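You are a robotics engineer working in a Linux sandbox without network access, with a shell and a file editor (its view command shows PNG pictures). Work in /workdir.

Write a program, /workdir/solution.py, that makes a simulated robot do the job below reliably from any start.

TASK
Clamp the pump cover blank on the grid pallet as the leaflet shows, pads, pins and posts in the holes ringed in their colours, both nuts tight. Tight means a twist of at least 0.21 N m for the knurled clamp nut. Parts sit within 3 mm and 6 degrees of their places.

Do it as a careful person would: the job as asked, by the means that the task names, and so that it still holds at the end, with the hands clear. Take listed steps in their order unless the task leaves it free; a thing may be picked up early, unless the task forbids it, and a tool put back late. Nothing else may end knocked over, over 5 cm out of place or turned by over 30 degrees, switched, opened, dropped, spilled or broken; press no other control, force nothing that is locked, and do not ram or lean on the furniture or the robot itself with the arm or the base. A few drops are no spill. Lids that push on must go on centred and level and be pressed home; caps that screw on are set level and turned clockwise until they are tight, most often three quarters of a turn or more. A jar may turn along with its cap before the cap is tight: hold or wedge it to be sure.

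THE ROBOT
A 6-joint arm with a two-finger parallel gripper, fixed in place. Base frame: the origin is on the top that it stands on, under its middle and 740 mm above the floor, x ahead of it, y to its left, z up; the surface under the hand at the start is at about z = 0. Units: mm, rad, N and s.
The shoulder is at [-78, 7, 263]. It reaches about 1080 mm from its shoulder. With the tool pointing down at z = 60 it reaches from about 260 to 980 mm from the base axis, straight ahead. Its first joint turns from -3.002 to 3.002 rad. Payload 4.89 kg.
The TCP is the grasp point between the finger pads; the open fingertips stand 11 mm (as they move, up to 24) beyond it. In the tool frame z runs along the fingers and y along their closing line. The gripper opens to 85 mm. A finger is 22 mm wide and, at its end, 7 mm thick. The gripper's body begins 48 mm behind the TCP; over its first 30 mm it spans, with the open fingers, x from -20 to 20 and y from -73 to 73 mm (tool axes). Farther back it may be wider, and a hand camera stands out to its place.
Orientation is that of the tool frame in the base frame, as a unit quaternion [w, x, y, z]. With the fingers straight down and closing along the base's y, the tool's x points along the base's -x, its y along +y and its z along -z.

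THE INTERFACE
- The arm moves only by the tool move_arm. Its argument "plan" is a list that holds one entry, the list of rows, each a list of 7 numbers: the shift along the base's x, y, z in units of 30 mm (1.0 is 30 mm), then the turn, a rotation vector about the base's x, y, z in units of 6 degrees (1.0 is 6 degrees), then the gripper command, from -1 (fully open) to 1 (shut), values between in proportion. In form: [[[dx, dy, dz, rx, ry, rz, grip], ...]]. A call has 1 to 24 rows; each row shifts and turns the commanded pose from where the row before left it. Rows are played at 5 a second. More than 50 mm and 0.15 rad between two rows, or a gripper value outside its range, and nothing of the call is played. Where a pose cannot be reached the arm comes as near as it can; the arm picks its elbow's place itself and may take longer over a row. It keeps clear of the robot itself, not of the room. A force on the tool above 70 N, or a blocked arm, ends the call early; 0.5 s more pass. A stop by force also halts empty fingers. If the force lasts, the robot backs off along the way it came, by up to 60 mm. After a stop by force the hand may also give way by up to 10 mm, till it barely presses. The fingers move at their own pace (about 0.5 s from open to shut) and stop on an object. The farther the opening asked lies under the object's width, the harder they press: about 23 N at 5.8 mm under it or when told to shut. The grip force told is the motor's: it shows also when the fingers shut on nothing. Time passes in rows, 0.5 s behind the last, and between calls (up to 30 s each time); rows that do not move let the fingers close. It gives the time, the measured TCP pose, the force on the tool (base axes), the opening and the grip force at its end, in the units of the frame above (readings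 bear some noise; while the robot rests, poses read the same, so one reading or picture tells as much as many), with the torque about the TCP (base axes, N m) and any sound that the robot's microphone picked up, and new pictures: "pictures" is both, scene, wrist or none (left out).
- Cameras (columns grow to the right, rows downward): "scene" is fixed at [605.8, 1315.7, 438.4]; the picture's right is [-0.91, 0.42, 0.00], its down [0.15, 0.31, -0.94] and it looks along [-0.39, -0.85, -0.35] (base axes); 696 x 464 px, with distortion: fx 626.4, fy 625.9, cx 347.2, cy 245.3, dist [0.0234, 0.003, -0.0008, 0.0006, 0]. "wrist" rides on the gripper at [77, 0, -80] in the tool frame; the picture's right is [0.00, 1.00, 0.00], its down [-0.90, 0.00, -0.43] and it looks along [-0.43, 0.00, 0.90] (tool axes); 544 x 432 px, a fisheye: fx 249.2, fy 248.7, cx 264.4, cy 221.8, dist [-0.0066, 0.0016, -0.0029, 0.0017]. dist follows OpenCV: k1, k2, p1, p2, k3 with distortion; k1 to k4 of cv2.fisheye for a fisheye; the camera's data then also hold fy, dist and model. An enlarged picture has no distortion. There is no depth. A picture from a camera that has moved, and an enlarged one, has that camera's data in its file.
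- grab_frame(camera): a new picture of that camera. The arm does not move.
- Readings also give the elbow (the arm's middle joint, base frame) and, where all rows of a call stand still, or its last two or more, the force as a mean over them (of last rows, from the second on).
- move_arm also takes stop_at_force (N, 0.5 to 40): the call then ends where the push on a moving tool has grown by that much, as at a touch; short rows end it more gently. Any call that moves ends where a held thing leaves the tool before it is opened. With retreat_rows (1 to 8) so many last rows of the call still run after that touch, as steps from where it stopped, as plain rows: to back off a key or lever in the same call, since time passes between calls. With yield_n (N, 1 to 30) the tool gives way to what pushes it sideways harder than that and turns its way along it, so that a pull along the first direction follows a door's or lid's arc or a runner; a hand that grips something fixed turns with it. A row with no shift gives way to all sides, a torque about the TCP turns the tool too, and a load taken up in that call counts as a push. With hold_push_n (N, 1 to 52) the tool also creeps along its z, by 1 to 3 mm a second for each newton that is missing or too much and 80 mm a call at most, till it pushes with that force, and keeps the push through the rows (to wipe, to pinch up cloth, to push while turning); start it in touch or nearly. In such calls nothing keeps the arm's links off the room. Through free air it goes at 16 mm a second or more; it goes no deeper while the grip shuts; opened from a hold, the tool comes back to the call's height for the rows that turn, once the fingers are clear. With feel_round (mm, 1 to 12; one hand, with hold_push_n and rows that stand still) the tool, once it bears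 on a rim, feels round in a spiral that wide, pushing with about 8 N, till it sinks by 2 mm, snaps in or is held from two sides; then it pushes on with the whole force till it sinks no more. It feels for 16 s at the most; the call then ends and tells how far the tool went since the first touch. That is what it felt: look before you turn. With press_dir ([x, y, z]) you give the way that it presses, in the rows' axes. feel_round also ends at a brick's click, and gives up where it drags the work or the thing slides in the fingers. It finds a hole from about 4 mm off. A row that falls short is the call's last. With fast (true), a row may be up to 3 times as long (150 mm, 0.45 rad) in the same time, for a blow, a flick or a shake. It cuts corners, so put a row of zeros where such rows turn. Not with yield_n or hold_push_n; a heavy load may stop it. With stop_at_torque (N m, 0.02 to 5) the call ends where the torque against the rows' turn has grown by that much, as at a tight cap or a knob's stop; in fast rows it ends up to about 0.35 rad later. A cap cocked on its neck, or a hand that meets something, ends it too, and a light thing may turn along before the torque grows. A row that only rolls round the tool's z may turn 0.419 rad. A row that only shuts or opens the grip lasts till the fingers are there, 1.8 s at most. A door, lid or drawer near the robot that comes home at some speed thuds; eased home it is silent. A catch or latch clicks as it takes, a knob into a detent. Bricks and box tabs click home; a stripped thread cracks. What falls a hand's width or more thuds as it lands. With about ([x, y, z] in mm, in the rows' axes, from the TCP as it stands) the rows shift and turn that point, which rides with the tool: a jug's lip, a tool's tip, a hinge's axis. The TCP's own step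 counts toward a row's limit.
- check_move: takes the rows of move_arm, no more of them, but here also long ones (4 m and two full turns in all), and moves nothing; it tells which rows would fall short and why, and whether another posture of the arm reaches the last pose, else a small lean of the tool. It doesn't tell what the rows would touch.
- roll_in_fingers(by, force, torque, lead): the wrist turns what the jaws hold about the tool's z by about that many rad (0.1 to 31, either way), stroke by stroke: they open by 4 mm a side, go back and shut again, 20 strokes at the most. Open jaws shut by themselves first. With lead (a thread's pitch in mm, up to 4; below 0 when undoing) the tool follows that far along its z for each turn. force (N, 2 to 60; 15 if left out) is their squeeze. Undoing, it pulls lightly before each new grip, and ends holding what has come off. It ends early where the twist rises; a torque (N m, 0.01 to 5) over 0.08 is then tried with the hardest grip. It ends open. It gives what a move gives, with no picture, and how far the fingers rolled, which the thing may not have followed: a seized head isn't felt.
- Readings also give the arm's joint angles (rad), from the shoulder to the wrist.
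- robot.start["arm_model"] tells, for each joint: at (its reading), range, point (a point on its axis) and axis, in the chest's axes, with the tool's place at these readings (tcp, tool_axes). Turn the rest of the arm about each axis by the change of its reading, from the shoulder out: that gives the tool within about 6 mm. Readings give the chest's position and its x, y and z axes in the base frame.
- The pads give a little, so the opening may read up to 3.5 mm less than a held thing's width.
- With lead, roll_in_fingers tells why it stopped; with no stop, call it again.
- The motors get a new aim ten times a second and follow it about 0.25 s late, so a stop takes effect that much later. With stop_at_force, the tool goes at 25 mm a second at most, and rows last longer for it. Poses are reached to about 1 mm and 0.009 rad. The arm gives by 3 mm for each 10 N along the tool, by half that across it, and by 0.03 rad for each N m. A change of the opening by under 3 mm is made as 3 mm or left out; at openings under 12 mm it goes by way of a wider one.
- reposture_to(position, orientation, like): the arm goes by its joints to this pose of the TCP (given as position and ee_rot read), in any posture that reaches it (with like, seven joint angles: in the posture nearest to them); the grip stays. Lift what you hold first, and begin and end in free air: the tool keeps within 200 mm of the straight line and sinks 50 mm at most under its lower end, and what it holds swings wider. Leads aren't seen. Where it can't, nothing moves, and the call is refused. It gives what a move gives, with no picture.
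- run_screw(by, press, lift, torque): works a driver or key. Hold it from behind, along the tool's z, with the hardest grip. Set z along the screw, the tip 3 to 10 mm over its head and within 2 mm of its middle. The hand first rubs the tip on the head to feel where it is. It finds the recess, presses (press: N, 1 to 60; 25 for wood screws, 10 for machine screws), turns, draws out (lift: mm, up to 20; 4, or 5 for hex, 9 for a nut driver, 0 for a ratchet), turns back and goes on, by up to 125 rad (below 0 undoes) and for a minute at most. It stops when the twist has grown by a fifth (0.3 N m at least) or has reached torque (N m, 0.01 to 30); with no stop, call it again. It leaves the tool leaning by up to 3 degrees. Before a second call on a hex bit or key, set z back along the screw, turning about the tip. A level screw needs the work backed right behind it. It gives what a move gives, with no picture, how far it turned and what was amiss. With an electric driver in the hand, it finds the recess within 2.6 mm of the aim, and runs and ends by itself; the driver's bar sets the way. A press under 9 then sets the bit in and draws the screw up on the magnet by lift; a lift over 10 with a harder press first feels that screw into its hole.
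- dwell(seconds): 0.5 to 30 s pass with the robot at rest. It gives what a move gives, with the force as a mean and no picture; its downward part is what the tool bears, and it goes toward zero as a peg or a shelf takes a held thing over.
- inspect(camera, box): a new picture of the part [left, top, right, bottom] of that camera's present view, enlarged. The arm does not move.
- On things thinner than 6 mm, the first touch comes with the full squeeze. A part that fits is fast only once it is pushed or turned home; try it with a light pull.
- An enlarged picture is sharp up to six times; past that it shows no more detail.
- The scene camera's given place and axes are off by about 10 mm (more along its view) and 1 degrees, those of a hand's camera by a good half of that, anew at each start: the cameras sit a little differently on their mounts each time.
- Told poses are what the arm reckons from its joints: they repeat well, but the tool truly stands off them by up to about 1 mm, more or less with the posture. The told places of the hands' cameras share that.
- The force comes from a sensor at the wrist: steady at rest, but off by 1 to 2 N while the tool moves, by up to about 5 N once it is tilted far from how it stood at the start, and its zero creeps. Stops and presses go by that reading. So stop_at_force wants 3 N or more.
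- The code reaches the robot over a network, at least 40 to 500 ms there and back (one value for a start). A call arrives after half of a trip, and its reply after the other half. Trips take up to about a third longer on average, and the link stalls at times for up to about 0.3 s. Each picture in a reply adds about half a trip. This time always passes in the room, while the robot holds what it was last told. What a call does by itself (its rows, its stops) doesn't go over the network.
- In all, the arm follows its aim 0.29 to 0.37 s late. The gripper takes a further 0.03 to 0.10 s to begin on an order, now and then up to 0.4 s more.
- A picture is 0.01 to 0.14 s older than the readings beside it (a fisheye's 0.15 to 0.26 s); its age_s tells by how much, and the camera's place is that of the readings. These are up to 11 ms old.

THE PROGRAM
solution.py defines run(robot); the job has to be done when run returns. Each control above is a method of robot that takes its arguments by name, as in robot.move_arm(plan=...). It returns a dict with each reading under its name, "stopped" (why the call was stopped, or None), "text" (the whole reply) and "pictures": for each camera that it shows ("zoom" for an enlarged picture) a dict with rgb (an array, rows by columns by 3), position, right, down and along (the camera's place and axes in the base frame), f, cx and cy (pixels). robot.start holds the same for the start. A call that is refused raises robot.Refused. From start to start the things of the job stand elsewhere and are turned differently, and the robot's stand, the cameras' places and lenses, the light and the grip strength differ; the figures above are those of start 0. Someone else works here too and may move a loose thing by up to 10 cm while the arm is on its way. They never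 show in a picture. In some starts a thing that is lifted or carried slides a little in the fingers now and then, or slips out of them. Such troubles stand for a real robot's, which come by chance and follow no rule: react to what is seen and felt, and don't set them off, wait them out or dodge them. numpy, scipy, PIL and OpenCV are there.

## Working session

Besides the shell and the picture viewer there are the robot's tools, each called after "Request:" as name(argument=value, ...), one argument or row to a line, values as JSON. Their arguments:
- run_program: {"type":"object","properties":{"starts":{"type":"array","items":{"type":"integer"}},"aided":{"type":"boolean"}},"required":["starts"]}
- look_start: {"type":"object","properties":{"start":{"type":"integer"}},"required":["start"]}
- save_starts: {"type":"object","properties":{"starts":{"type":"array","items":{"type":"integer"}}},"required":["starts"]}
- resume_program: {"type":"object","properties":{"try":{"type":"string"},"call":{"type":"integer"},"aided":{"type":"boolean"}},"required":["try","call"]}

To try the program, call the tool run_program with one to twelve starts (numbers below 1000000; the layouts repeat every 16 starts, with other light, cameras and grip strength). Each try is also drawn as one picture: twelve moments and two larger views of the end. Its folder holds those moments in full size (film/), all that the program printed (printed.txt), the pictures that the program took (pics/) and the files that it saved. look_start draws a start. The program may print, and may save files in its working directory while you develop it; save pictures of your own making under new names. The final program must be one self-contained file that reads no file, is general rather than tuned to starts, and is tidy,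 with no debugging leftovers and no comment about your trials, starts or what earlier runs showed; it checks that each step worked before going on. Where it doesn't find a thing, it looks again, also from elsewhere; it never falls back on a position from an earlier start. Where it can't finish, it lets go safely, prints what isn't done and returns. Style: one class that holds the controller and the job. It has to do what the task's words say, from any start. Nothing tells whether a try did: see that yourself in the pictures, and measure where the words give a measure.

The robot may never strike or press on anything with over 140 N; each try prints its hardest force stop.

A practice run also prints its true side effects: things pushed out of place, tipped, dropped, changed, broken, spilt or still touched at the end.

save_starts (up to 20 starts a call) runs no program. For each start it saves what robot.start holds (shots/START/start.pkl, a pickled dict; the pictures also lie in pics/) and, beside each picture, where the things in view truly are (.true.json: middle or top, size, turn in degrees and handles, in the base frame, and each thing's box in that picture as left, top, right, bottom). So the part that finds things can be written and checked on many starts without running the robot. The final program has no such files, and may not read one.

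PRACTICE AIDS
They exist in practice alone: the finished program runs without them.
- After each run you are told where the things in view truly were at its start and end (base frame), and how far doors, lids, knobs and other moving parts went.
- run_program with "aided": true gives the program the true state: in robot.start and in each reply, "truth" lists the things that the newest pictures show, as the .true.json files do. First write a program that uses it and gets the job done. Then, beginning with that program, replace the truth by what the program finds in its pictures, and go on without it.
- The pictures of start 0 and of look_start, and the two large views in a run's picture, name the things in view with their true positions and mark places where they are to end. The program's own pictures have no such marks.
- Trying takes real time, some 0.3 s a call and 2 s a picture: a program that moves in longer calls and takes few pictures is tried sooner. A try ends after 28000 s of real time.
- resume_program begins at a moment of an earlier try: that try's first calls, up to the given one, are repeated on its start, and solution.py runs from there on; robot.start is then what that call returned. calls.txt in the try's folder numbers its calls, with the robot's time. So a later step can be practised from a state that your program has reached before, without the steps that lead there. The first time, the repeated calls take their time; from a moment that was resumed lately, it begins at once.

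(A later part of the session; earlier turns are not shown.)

```bash
cd /workdir && cat build.sh && cat src/00_head.py src/10_geometry.py
```

```text
#!/bin/sh
cd /workdir && cat src/*.py > job.py && python3 -c "import job" && wc -l job.py
"""Clamps the pump cover blank on the grid pallet, step by step as the leaflet shows.

All things are found with the hand camera, by fitting their outlines to the edges in its pictures.
Poses are 4 x 4 matrices in the base frame (mm). A part's frame lies in the middle of its foot.
"""
from itertools import product
from types import SimpleNamespace as Record

import cv2
import numpy as np
from scipy.ndimage import gaussian_filter1d
from scipy.optimize import least_squares
from scipy.spatial.transform import Rotation

UP = np.array([0.0, 0.0, 1.0])

# The arm: its shoulder, its links, and the joint ranges in which it keeps off its own mast.
SHOULDER = np.array([60.0, 0.0, 263.0])
UPPER_ARM, FOREARM, SIDE_STEP, WRIST, HAND = 425.0, 392.0, 134.0, 100.0, 242.3
JOINTS_LOW = np.array([-1.82, -0.60, 0.25, -1.00, 0.35, -2.95])
JOINTS_HIGH = np.array([2.40, 1.80, 2.76, 4.60, 2.80, 2.95])
FULL_OPENING = 85.0
BACK_OFF = 70.0  # how far from a part the hand stops for a last look
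DETOUR = 3.0  # the cost of setting a part down to take it afresh

# The pallet's frame has x along its grid of holes and y away from its red stripe.
PITCH, DECK = 35.0, 18.0
RINGS = {"pad": [(-1, 1), (-1, -1), (1, 0)], "pin": [(0, 1), (1, -1)], "post": [(-3, 0), (3, 0)]}
STUDS, STUD_TOP = (-70.0, 70.0), 84.0
PEGS = tuple(RINGS)
ROUND = PEGS + ("washer", "nut")
THINGS = {"pad": 3, "pin": 2, "blank": 1, "post": 2, "arm": 2, "washer": 2, "nut": 2, "holder": 1}

# The parts in the leaflet's order. width: where the fingers take it; tips: how high over its foot they
# end; seat: the height of its foot when it is home; entry: how far it goes in on the way there.
PARTS = {
    "pad": Record(width=20, tips=15.5, seat=6, entry=12),
    "pin": Record(width=16, tips=15.5, seat=6, entry=12),
    "blank": Record(width=40, tips=16, seat=38, entry=16),
    "post": Record(width=18, tips=23, seat=6, entry=12),
    "arm": Record(width=22, tips=3, seat=50, entry=34),
    "washer": Record(width=22, tips=2.3, seat=66, entry=18),
    "nut": Record(width=30, tips=3, seat=76, entry=8),
}
NUT_TORQUE, THREAD_LEAD = 0.3, 1.25

# Colours are complex numbers, log(red / green) + j log(green / blue); a hue is the angle of one.
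HUES = {"pad": 1.29, "nut": 1.08, "pin": 0.17, "post": 3.96}
TABLE_COLOUR = 0.12 + 0.12j

# How far a fit may move a thing that rests on a known surface: mm along x, y, z, then rad about them.
RESTING = (10, 10, 0.3, 0.001, 0.001, 0.2)
FREE = (10, 10, 10, 0.3, 0.3, 0.3)


class PalletJob:
    """The controller and the job."""

    def __init__(self, robot):
        self.robot = robot
        self.shapes = self.make_shapes()
        self.things = [Record(kind="stand", pose=np.eye(4), placed=True)]
        self.pallet = None
        self.held = None
        self.camera_fix = np.eye(4)
        self.opening = FULL_OPENING
        self.note(robot.start)
        self.camera_mount = np.linalg.inv(self.tool) @ self.told_camera(robot.start["pictures"]["wrist"])

    # ------------------------------------------------------------------ geometry

    @staticmethod
    def pose(shift=(0, 0, 0), turn=(0, 0, 0)):
        """The pose with this origin and this rotation vector."""
        pose = np.eye(4)
        pose[:3, :3] = Rotation.from_rotvec(turn).as_matrix()
        pose[:3, 3] = shift
        return pose

    @staticmethod
    def carry(pose, points):
        """Points of a pose's frame in the outer frame; a stack of poses gives a stack of results."""
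        if pose.ndim == 2:
            return points @ pose[:3, :3].T + pose[:3, 3]
        return points @ pose[:, :3, :3].transpose(0, 2, 1) + pose[:, None, :3, 3]

    @staticmethod
    def shifted(pose, shift):
        moved = pose.copy()
        moved[..., :3, 3] += shift
        return moved

    @staticmethod
    def turn_between(start, end):
        return Rotation.from_matrix(end[:3, :3] @ start[:3, :3].T).as_rotvec()

    def hand_down(self, place, yaw, lean=0.0):
        """A tool pose that points down, turned by yaw and leaned about its closing line."""
        return self.pose(place, yaw * UP) @ self.pose(turn=(0, np.pi + lean, 0))

    @staticmethod
    def outline(corners, radius, spacing=2.0):
        """Points and outward normals round a convex polygon (anticlockwise) grown by radius."""
        corners = np.array(corners, float).reshape(-1, 2)
        sides = np.roll(corners, -1, axis=0) - corners
        facing = np.arctan2(-sides[:, 0], sides[:, 1])
        points, angles = [], []
        for corner, side, before, after in zip(corners, sides, np.roll(facing, 1), facing):
            sweep = (after - before) % (2 * np.pi) or 2 * np.pi
            count = max(round(sweep * radius / spacing), 24 * (len(corners) == 1))
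            arc = before + sweep * (np.arange(count) + 0.5) / max(count, 1)
            count = round(np.linalg.norm(side) / spacing)
            along = (np.arange(count) + 0.5) / max(count, 1)
            points += [np.tile(corner, (len(arc), 1)), corner + along[:, None] * side]
            angles += [arc, np.full(count, after)]
        angles = np.concatenate(angles)
        normals = np.c_[np.cos(angles), np.sin(angles)]
        return np.vstack(points) + radius * normals, normals

    def prism(self, outline, low, high):
        """A convex solid: its outline and heights, and the planes that bound it."""
        points, normals = outline
        sides = np.unique(np.c_[normals, 0 * points[:, 0], (points * normals).sum(1)].round(4), axis=0)
        planes = np.vstack([sides, [0, 0, 1, high], [0, 0, -1, -low]])
        corners = np.vstack([np.c_[points, np.full(len(points), z)] for z in (low, high)])
        return Record(points=points, normals=normals, low=low, high=high, planes=planes, corners=corners)

    def cylinder(self, radius, low, high, x=0.0, y=0.0):
        return self.prism(self.outline([x, y], radius), low, high)

    def block(self, xs, ys, zs, radius=0.0, spacing=3.0):
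        left, right, near, far = xs[0] + radius, xs[1] - radius, ys[0] + radius, ys[1] - radius
        corners = [(left, near), (right, near), (right, far), (left, far)]
        return self.prism(self.outline(corners, radius, spacing), *zs)

    def make_shapes(self):
        """Every kind of thing as convex solids, with the holes and rings on them as marks."""
        cylinder, block = self.cylinder, self.block

        def shape(solids, marks=(), berth=1.0, **more):
            corners = np.vstack([solid.corners for solid in solids])
            middle = (corners.min(0) + corners.max(0)) / 2
            size = np.linalg.norm(corners - middle, axis=1).max()
            return Record(solids=solids, marks=marks, berth=berth, corners=corners, middle=middle,
                          size=size, **more)

        def ring(radius, z, x=0.0, y=0.0):
            return cylinder(radius, z, z, x, y)

        deck = [ring(5.15, DECK, i * PITCH, j * PITCH) for i in range(-3, 4) for j in (-1, 0, 1)
                if (abs(i), j) != (2, 0)]
        deck += [ring(9.3, DECK, i * PITCH, j * PITCH) for places in RINGS.values() for i, j in places]
        deck += [block((-115, 115), (-53.6, -47.2), (DECK, DECK))]
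        arm = self.outline([(-40, -11), (26, -11), (40, -6), (40, 6), (26, 11), (-40, 11)], 0)
        wedge = self.outline([(-96.5, 0), (96.5, 0), (38.5, 265)], 0, 10)
        return {
            "stand": shape([block((-150, 150), (-213, 128), (60, 100), spacing=50),
                            cylinder(115, 0, 60), cylinder(80, 100, 330, *SHOULDER[:2])], berth=8),
            "leaflet": shape([self.prism(wedge, -210, 210)], berth=12),
            "pallet": shape([block((-124.5, 124.5), (-57.5, 51.5), (0.5, DECK), 5)]
                            + [cylinder(4, DECK, STUD_TOP, x) for x in STUDS], deck, face=DECK),
            "holder": shape([block((-85, 85), (-45, 45), (0, 17), 5)],
                            [ring(5.4, 17, x, y) for x in (-60, -20, 20, 60) for y in (-22, 22)], face=17),
            "pad": shape([cylinder(4.9, 1, 12.6), cylinder(9.9, 12.6, 31.9)], face=31.9),
            "pin": shape([cylinder(4.8, 1, 12.6), cylinder(7.95, 12.6, 29.9), cylinder(3.95, 29.9, 46.5)],
                         face=29.9),
            "post": shape([cylinder(4.85, 1, 12.5), cylinder(8.95, 12.5, 43.9), cylinder(3.5, 43.9, 50.5)],
                          face=43.9),
            "blank": shape([block((-45, 45), (-48, 48), (0, 11.8), 8), cylinder(19.85, 11.8, 33.9)],
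                           [ring(10.8, 33.9), ring(4.2, 11.8, 0, 35), ring(4.2, 11.8, 35, -35)], face=11.8),
            "arm": shape([self.prism(arm, 0, 16)], [ring(4.6, 16, 6), ring(4.1, 16, -29)], face=16),
            "washer": shape([cylinder(10.9, 0, 9.7)], [ring(4.4, 9.7)], face=9.7),
            "nut": shape([cylinder(15, 3, 13.5)], [ring(4.3, 13.5)], face=13.5),
        }

    def distance(self, thing, points):
        """How far the points are from a thing; negative inside it."""
        local = self.carry(np.linalg.inv(thing.pose), points)
        nearest = np.full(points.shape[:-1], np.inf)
        for solid in self.shapes[thing.kind].solids:
            beyond = local @ solid.planes[:, :3].T - solid.planes[:, 3]
            aside, along = beyond[..., :-2].max(-1), beyond[..., -2:].max(-1)
            outside = np.hypot(aside.clip(0), along.clip(0))
            nearest = np.minimum(nearest, outside + np.maximum(aside, along).clip(max=0))
        return nearest

    @staticmethod
    def hidden(solids, points, eye, grown=-0.15):
        """Which points have one of the solids between them and the eye."""
        hidden = np.zeros(len(points), bool)
        for solid in solids:
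            gap = solid.planes[:, 3] + grown - points @ solid.planes[:, :3].T
            rate = (eye - points) @ solid.planes[:, :3].T
            leaving = rate > -1e-9
            share = gap / np.where(leaving, rate.clip(1e-9), rate)
            hidden |= np.where(leaving, 0, share).max(1) < np.where(leaving, share, 1).min(1)
        return hidden

    def contour(self, kind, pose, eye):
        """Points and tangents of the edges that a thing shows to the eye, and which of them are marks."""
        shape = self.shapes[kind]
        eye = self.carry(np.linalg.inv(pose), eye)
        rims, points, tangents = [], [], []
        for solid in shape.solids:
            facing = ((eye[:2] - solid.points) * solid.normals).sum(1)
            front = facing > 0
            for z, face_seen in (solid.low, eye[2] < solid.low), (solid.high, eye[2] > solid.high):
                rims.append((solid.points[front | face_seen], solid.normals[front | face_seen], z))
            for i in np.flatnonzero(front != np.roll(front, 1)):
                if solid.normals[i] @ solid.normals[i - 1] > 0.9:
                    z = np.arange(solid.low + 1, solid.high - 0.5, 2.0)
                    grazed = solid.points[i if abs(facing[i]) < abs(facing[i - 1]) else i - 1]
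                    points.append(np.c_[np.tile(grazed, (len(z), 1)), z])
                    tangents.append(np.tile(UP, (len(z), 1)))
        for rim, normals, z in rims + [(mark.points, mark.normals, mark.high) for mark in shape.marks]:
            points.append(np.c_[rim, np.full(len(rim), z)])
            tangents.append(np.c_[-normals[:, 1], normals[:, 0], np.zeros(len(rim))])
        points, tangents = np.vstack(points), np.vstack(tangents)
        shown = ~self.hidden(shape.solids, points, eye)
        marks = np.arange(len(points))[::-1] < sum(len(mark.points) for mark in shape.marks)
        return self.carry(pose, points[shown]), tangents[shown] @ pose[:3, :3].T, marks[shown]
```

```bash
cd /workdir && cat src/20_arm.py src/30_camera.py
```

```text
    # ------------------------------------------------------------------ the arm and its room

    @staticmethod
    def joints(tools):
        """The joint angles for a stack of tool poses; not a number where there are none."""
        x, y, z = (tools[:, :3, i] for i in range(3))
        wrist = tools[:, :3, 3] - HAND * z - SHOULDER
        with np.errstate(invalid="ignore", divide="ignore"):
            pan = np.arctan2(wrist[:, 1], wrist[:, 0]) - np.arcsin(SIDE_STEP / np.hypot(*wrist[:, :2].T))
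            ahead = np.c_[np.cos(pan), np.sin(pan), 0 * pan]
            left = np.cross(UP, ahead)
            back = np.cross(left, z)
            back /= np.linalg.norm(back, axis=1, keepdims=True)
            out, up = ((wrist + WRIST * back) * ahead).sum(1), (wrist + WRIST * back)[:, 2]
            elbow = np.arccos((out ** 2 + up ** 2 - UPPER_ARM ** 2 - FOREARM ** 2) / (2 * UPPER_ARM * FOREARM))
        lift = np.arctan2(out, up) - np.arctan2(FOREARM * np.sin(elbow), UPPER_ARM + FOREARM * np.cos(elbow))
        pitch = lift + elbow + np.arctan2(-back[:, 2], -(back * ahead).sum(1))
        swing = np.arccos((z * left).sum(1).clip(-1, 1))
        return np.c_[pan, lift, elbow, pitch, swing, np.arctan2(-(y * back).sum(1), (x * back).sum(1))]

    @staticmethod
    def posture(joints):
        """The tool poses for a stack of joint angles, with the places of the arm's links."""
        pan, lift, elbow, pitch, swing, roll = joints.T[:, :, None]
        ahead = np.hstack([np.cos(pan), np.sin(pan), 0 * pan])
        left = np.cross(UP, ahead)
        bend = SHOULDER + UPPER_ARM * (np.sin(lift) * ahead + np.cos(lift) * UP)
        forearm = bend + FOREARM * (np.sin(lift + elbow) * ahead + np.cos(lift + elbow) * UP)
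        back = -np.cos(pitch - lift - elbow) * ahead - np.sin(pitch - lift - elbow) * UP
        wrist = forearm + SIDE_STEP * left - WRIST * back
        z = np.cos(swing) * left + np.sin(swing) * np.cross(back, left)
        x = np.cos(roll) * back + np.sin(roll) * np.cross(z, back)
        tools = np.tile(np.eye(4), (len(joints), 1, 1))
        tools[:, :3] = np.stack([x, np.cross(z, x), z, wrist + HAND * z], axis=2)
        links = [wrist, wrist + 0.5 * WRIST * back, wrist + WRIST * back, forearm + 0.5 * SIDE_STEP * left]
        links += [forearm + share * (bend - forearm) for share in (0, 0.2, 0.4)]
        return Record(tools=tools, links=np.stack(links, axis=1), left=left, bend=bend)

    @staticmethod
    def fingertip(opening):
        """How far the fingertips stand beyond the TCP at this opening."""
        return 11 + 57.15 * (np.sqrt(1 - (opening / 114.3 - 0.094) ** 2) - 0.76)

    def hand_balls(self, opening):
        """The hand as balls (x, y, z, radius) in the tool frame."""
        tip, half = self.fingertip(opening), opening / 2
        balls = [(0, 0, z, 42) for z in (-115, -150, -190)]
        balls += [(0, 0, -70, 24), (84, 0, -88, 27), (50, 0, -105, 20), (-42, 0, -86, 22), (-42, 0, -105, 22)]
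        for side in -1, 1:
            balls += [(x, side * (half + 3.5), tip - z, 3.7) for x in (-8, -3, 3, 8) for z in (3.2, 9, 15)]
            balls += [(x, side * (half + 7), tip - z, 7.5) for x in (-4, 4) for z in (23, 33)]
            balls += [(x, side * (half + 14), tip - z, 14.5) for x in (-6, 6) for z in (50, 66)]
            balls += [(0, side * (half / 2 + 14), -75, 24)]
        return np.array(balls)

    def room(self, tools, opening, ignore=(), load=None):
        """The least gap (mm, up to 30) round the arm at each tool pose; negative where it cannot be.

        load holds points of a carried part in the tool frame.
        """
        joints = self.joints(tools)
        valid = ((joints > JOINTS_LOW) & (joints < JOINTS_HIGH)).all(1)
        room = np.full(len(tools), -100.0)
        if not valid.any():
            return room
        arm, balls = self.posture(joints[valid]), self.hand_balls(opening)
        if load is not None:
            balls = np.vstack([balls, np.c_[load, np.full(len(load), 2.0)]])
        centres = np.concatenate([self.carry(tools[valid], balls[:, :3]), arm.links], axis=1)
        radii = np.r_[balls[:, 3], np.full(arm.links.shape[1], 60.0)]
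        gaps = np.minimum(30.0, (centres[..., 2] - radii - np.where(radii < 5, 1, 4)) * np.where(radii < 5, 4, 1))
        for thing in self.things:
            if not any(thing is other for other in (self.held, *ignore)):
                shape = self.shapes[thing.kind]
                middle = self.carry(thing.pose, shape.middle)
                near = np.linalg.norm(centres - middle, axis=2) < shape.size + radii + shape.berth + 30
                gap = self.distance(thing, centres[near]) - radii[np.nonzero(near)[1]] - shape.berth
                gaps[near] = np.minimum(gaps[near], gap)
        for start, end in ((SHOULDER + 0 * arm.left, SHOULDER + 160 * arm.left),
                           (SHOULDER + 138 * arm.left, arm.bend + 138 * arm.left)):
            link, offsets = (end - start)[:, None], centres[:, :len(balls) + 1] - start[:, None]
            share = ((offsets * link).sum(2) / (link ** 2).sum(2)).clip(0, 1)
            gap = np.linalg.norm(offsets - share[..., None] * link, axis=2) - radii[:len(balls) + 1] - 75
            gaps[:, :len(balls) + 1] = np.minimum(gaps[:, :len(balls) + 1], gap)
        room[valid] = gaps.min(1)
        return room

    def room_along(self, starts, shifts, opening, ignore=(), load=None):
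        """The least room on straight moves that begin at a stack of tool poses."""
        steps = int(np.linalg.norm(shifts, axis=-1).max() / 15) + 2
        room = np.full(len(starts), 30.0)
        for share in np.linspace(0, 1, steps):
            free = room > -5
            moved = self.shifted(starts, share * shifts)[free]
            room[free] = np.minimum(room[free], self.room(moved, opening, ignore, load))
        return room

    def load_points(self, kind, grip):
        """A sparse set of points on a part that sits in the hand at the pose grip."""
        corners = self.shapes[kind].corners
        return self.carry(grip, corners[::len(corners) // 40 + 1])

    def effort(self, tools, start=None):
        """How far the joints have to turn to get to each tool pose."""
        start = self.joints((self.tool if start is None else start)[None])
        return np.nan_to_num(abs(self.joints(tools) - start) @ [2, 1, 1, 1, 1, 0.5], nan=20)

    # ------------------------------------------------------------------ moving

    def note(self, reading):
        """Takes over a reading of the robot."""
        w, x, y, z = reading["ee_rot"]
        self.reading = reading
        self.tool = self.pose(reading["position"], Rotation.from_quat([x, y, z, w]).as_rotvec())
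        if self.held:
            self.held.pose = self.tool @ self.held.grip
        return reading

    def row(self, shift=(0, 0, 0), turn=(0, 0, 0)):
        grip = 1 - 2 * self.opening / FULL_OPENING
        return [float(value) for value in (*np.divide(shift, 30), *np.degrees(turn) / 6, grip)]

    def rows(self, poses, step):
        """The rows that lead from where the tool is through the poses, in steps of at most step mm."""
        rows = []
        for start, end in zip([self.tool, *poses], poses):
            shift, turn = end[:3, 3] - start[:3, 3], self.turn_between(start, end)
            count = int(max(np.linalg.norm(shift) / step, np.linalg.norm(turn) / 0.14)) + 1
            rows += [self.row(shift / count, turn / count)] * count
        return rows

    def play(self, rows, **options):
        """Plays rows and tells whether a stop ended them early."""
        for first in range(0, len(rows), 24):
            if self.note(self.robot.move_arm(plan=[rows[first:first + 24]], **options))["stopped"]:
                return True
        return False

    def move(self, *poses, step=45.0):
        """Goes through the poses in free air and checks that the tool has arrived."""
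        stopped = self.play(self.rows(poses, step) + [self.row()])
        if stopped or np.linalg.norm(self.tool[:3, 3] - poses[-1][:3, 3]) > 6 \
                or np.linalg.norm(self.turn_between(self.tool, poses[-1])) > 0.06:
            raise RuntimeError(f"a move ended early: {self.reading['stopped'] or 'out of reach'}")

    def touch(self, pose, force):
        """Goes slowly toward a pose and tells whether the tool met something on the way."""
        return self.play(self.rows([pose], 3.0), stop_at_force=force)

    def set_opening(self, opening):
        self.opening = float(min(opening, FULL_OPENING))
        self.play([self.row()] * 5)

    def accepted(self, poses):
        """Asks the robot whether it can go through the poses without meeting itself."""
        poses = [poses[i] for i in np.unique(np.linspace(0, len(poses) - 1, 24).round().astype(int))]
        rows = [self.row(end[:3, 3] - start[:3, 3], self.turn_between(start, end))
                for start, end in zip([self.tool, *poses], poses)]
        return "would fall short" not in self.robot.check_move(plan=[rows])["text"]

    def sweep(self, start, end):
        """The tool poses on the way from start to end with all joints turning evenly."""
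        first, last = self.joints(np.array([start, end]))
        if np.isnan(first + last).any():
            return None
        count = int(max(np.linalg.norm(end[:3, 3] - start[:3, 3]) / 25, abs(last - first).max() / 0.1)) + 1
        return self.posture(np.linspace(first, last, count + 1)[1:]).tools

    def route(self, goal, then=()):
        """A free way to the goal, or None: back off, cross over, come in. then is to follow it."""
        load = self.held and self.load_points(self.held.kind, self.held.grip)
        opening = self.reading["width"]
        ends = self.room(np.array([self.tool, goal]), opening, load=load)
        asked = 0
        for lifts in sorted(product((0, 60, 130, 220, 320), repeat=2), key=sum):
            for slant in 0, 1:
                out, over = (self.shifted(end, lift * (UP - slant * (UP + end[:3, 2])))
                             for end, lift in zip((self.tool, goal), lifts))
                legs = [self.sweep(self.tool, out), self.sweep(out, over), self.sweep(over, goal)]
                if any(leg is None for leg in legs):
                    continue
                first, middle, last = (self.room(leg, opening, load=load) for leg in legs)
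                leaving = not lifts[0] or first.min() > min(ends[0] - 1, 5)
                if leaving and middle.min() > 10 and last.min() > min(ends[1] - 1, 5):
                    way = list(np.vstack(legs))
                    if self.accepted(way + list(then)):
                        return way
                    asked += 1
                    if asked == 2:
                        return None
        return None

    def travel(self, goals, then=lambda index: ()):
        """Goes to the first of the goals that has a free way to it, and gives its index."""
        for index, goal in enumerate(goals[:12]):
            way = self.route(goal, then(index))
            if way is not None:
                self.move(*way)
                return index
        raise RuntimeError("no free way leads there")

    # ------------------------------------------------------------------ taking pictures

    @staticmethod
    def told_camera(picture):
        u, _, v = np.linalg.svd(np.array([picture["right"], picture["down"], picture["along"]]).T)
        return np.vstack([np.c_[u @ v, picture["position"]], [0, 0, 0, 1]])

    def make_view(self, picture):
        """A picture with its camera's data, as log brightness and two log colour ratios."""
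        logs = np.log(cv2.GaussianBlur(picture["rgb"].astype(np.float32), (0, 0), 0.8) + 12)
        image = np.dstack([logs.mean(2), logs[..., 0] - logs[..., 1], logs[..., 1] - logs[..., 2]])
        told = self.told_camera(picture)
        return Record(image=image, told=told, camera=told @ self.camera_fix, lens=picture, tool=self.tool,
                      opening=self.reading["width"])

    def project(self, view, points):
        """The pixels at which points appear in a view."""
        local = self.carry(np.linalg.inv(view.camera), points)
        lens = view.lens
        if lens.get("model") == "fisheye":
            aside = np.hypot(local[..., :1], local[..., 1:2]).clip(1e-9)
            angle = np.arctan2(aside, local[..., 2:]).clip(max=1.4)
            scale = angle * np.polyval([*lens["dist"][3::-1], 1], angle ** 2) / aside
        else:
            scale = 1 / local[..., 2:].clip(1e-3)
        return local[..., :2] * scale * [lens["f"], lens.get("fy", lens["f"])] + [lens["cx"], lens["cy"]]

    def hand_solids(self, opening):
        tip, half = self.fingertip(opening), opening / 2
        solids = [self.block((-25, 25), (-half - 30, half + 30), (-200, -45), spacing=50)]
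        for side in -1, 1:
            solids.append(self.block((-11, 11), sorted((side * half, side * (half + 12))), (-60, tip), spacing=9))
            solids.append(self.block((-20, 20), sorted((side * (half + 2), side * (half + 30))), (-60, tip - 38),
                                     spacing=20))
        return solids

    def visible(self, view, points, ignore=()):
        """Which points lie in the picture with neither the hand nor a known thing in front of them."""
        pixels, eye = self.project(view, points), view.camera[:3, 3]
        shown = ((pixels > 4) & (pixels < np.array(view.image.shape[1::-1]) - 5)).all(1)
        screens = [(view.tool, self.hand_solids(view.opening))]
        screens += [(thing.pose, self.shapes[thing.kind].solids) for thing in self.things
                    if not any(thing is other for other in ignore)]
        for pose, solids in screens:
            inverse = np.linalg.inv(pose)
            shown[shown] = ~self.hidden(solids, self.carry(inverse, points[shown]), self.carry(inverse, eye))
        return shown

    def wide_view(self):
        return self.make_view(self.robot.grab_frame(camera="wrist")["pictures"]["wrist"])

    def close_view(self, point, radius):
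        """An enlarged picture of what lies within radius of a point."""
        lens = self.robot.start["pictures"]["wrist"]
        whole = Record(camera=self.tool @ self.camera_mount @ self.camera_fix, lens=lens)
        size = np.array(lens["rgb"].shape[1::-1])
        half = lens["f"] * np.arctan(radius / np.linalg.norm(point - whole.camera[:3, 3]))
        half = int(np.clip(half, 46, 150))
        left, top = (self.project(whole, point) - half).clip(0, size - 2 * half).astype(int).tolist()
        box = [left, top, left + 2 * half, top + 2 * half]
        return self.make_view(self.robot.inspect(camera="wrist", box=box)["pictures"]["zoom"])

    def look_at(self, point, distance, radius, slant=0.0, bearing=None, yaw=None):
        """Brings the camera to that distance from a point and takes a close view of it.

        It looks as nearly as it can at the given slant from straight down, toward the given bearing,
        and with the tool at the given yaw.
        """
        yaws = np.arange(12) * np.pi / 6
        leans = [(0.0, 0.0)] + list(product((0.2, 0.4, 0.6, 0.8), yaws))
        tools, costs = [], []
        for lean, toward in leans:
            tilt = self.pose(turn=lean * np.array([np.sin(toward), -np.cos(toward), 0]))
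            cost = 10 * abs(lean - slant) + (0 if bearing is None else 4 * (1 - np.cos(toward - bearing)))
            for spin in yaws:
                tools.append(tilt @ self.hand_down((0, 0, 0), spin))
                costs.append(cost + (0 if yaw is None else 6 * (1 - np.cos(spin - yaw))))
        tools = np.array(tools)
        ray = np.array([-0.1, 0, 0.995])
        tools[:, :3, 3] = point - tools[:, :3, :3] @ (self.camera_mount[:3, 3] + distance * ray)
        eyes = (tools @ self.camera_mount)[:, :3, 3]
        usable = self.room(tools, self.reading["width"]) > 15
        for thing in self.things:
            if thing.kind in ("stand", "leaflet"):
                inverse = np.linalg.inv(thing.pose)
                usable &= ~self.hidden(self.shapes[thing.kind].solids, self.carry(inverse, eyes),
                                       self.carry(inverse, point), grown=0)
        order = np.argsort(costs + 0.5 * self.effort(tools))
        self.travel(tools[order[usable[order]]])
        return self.close_view(point, radius)
```

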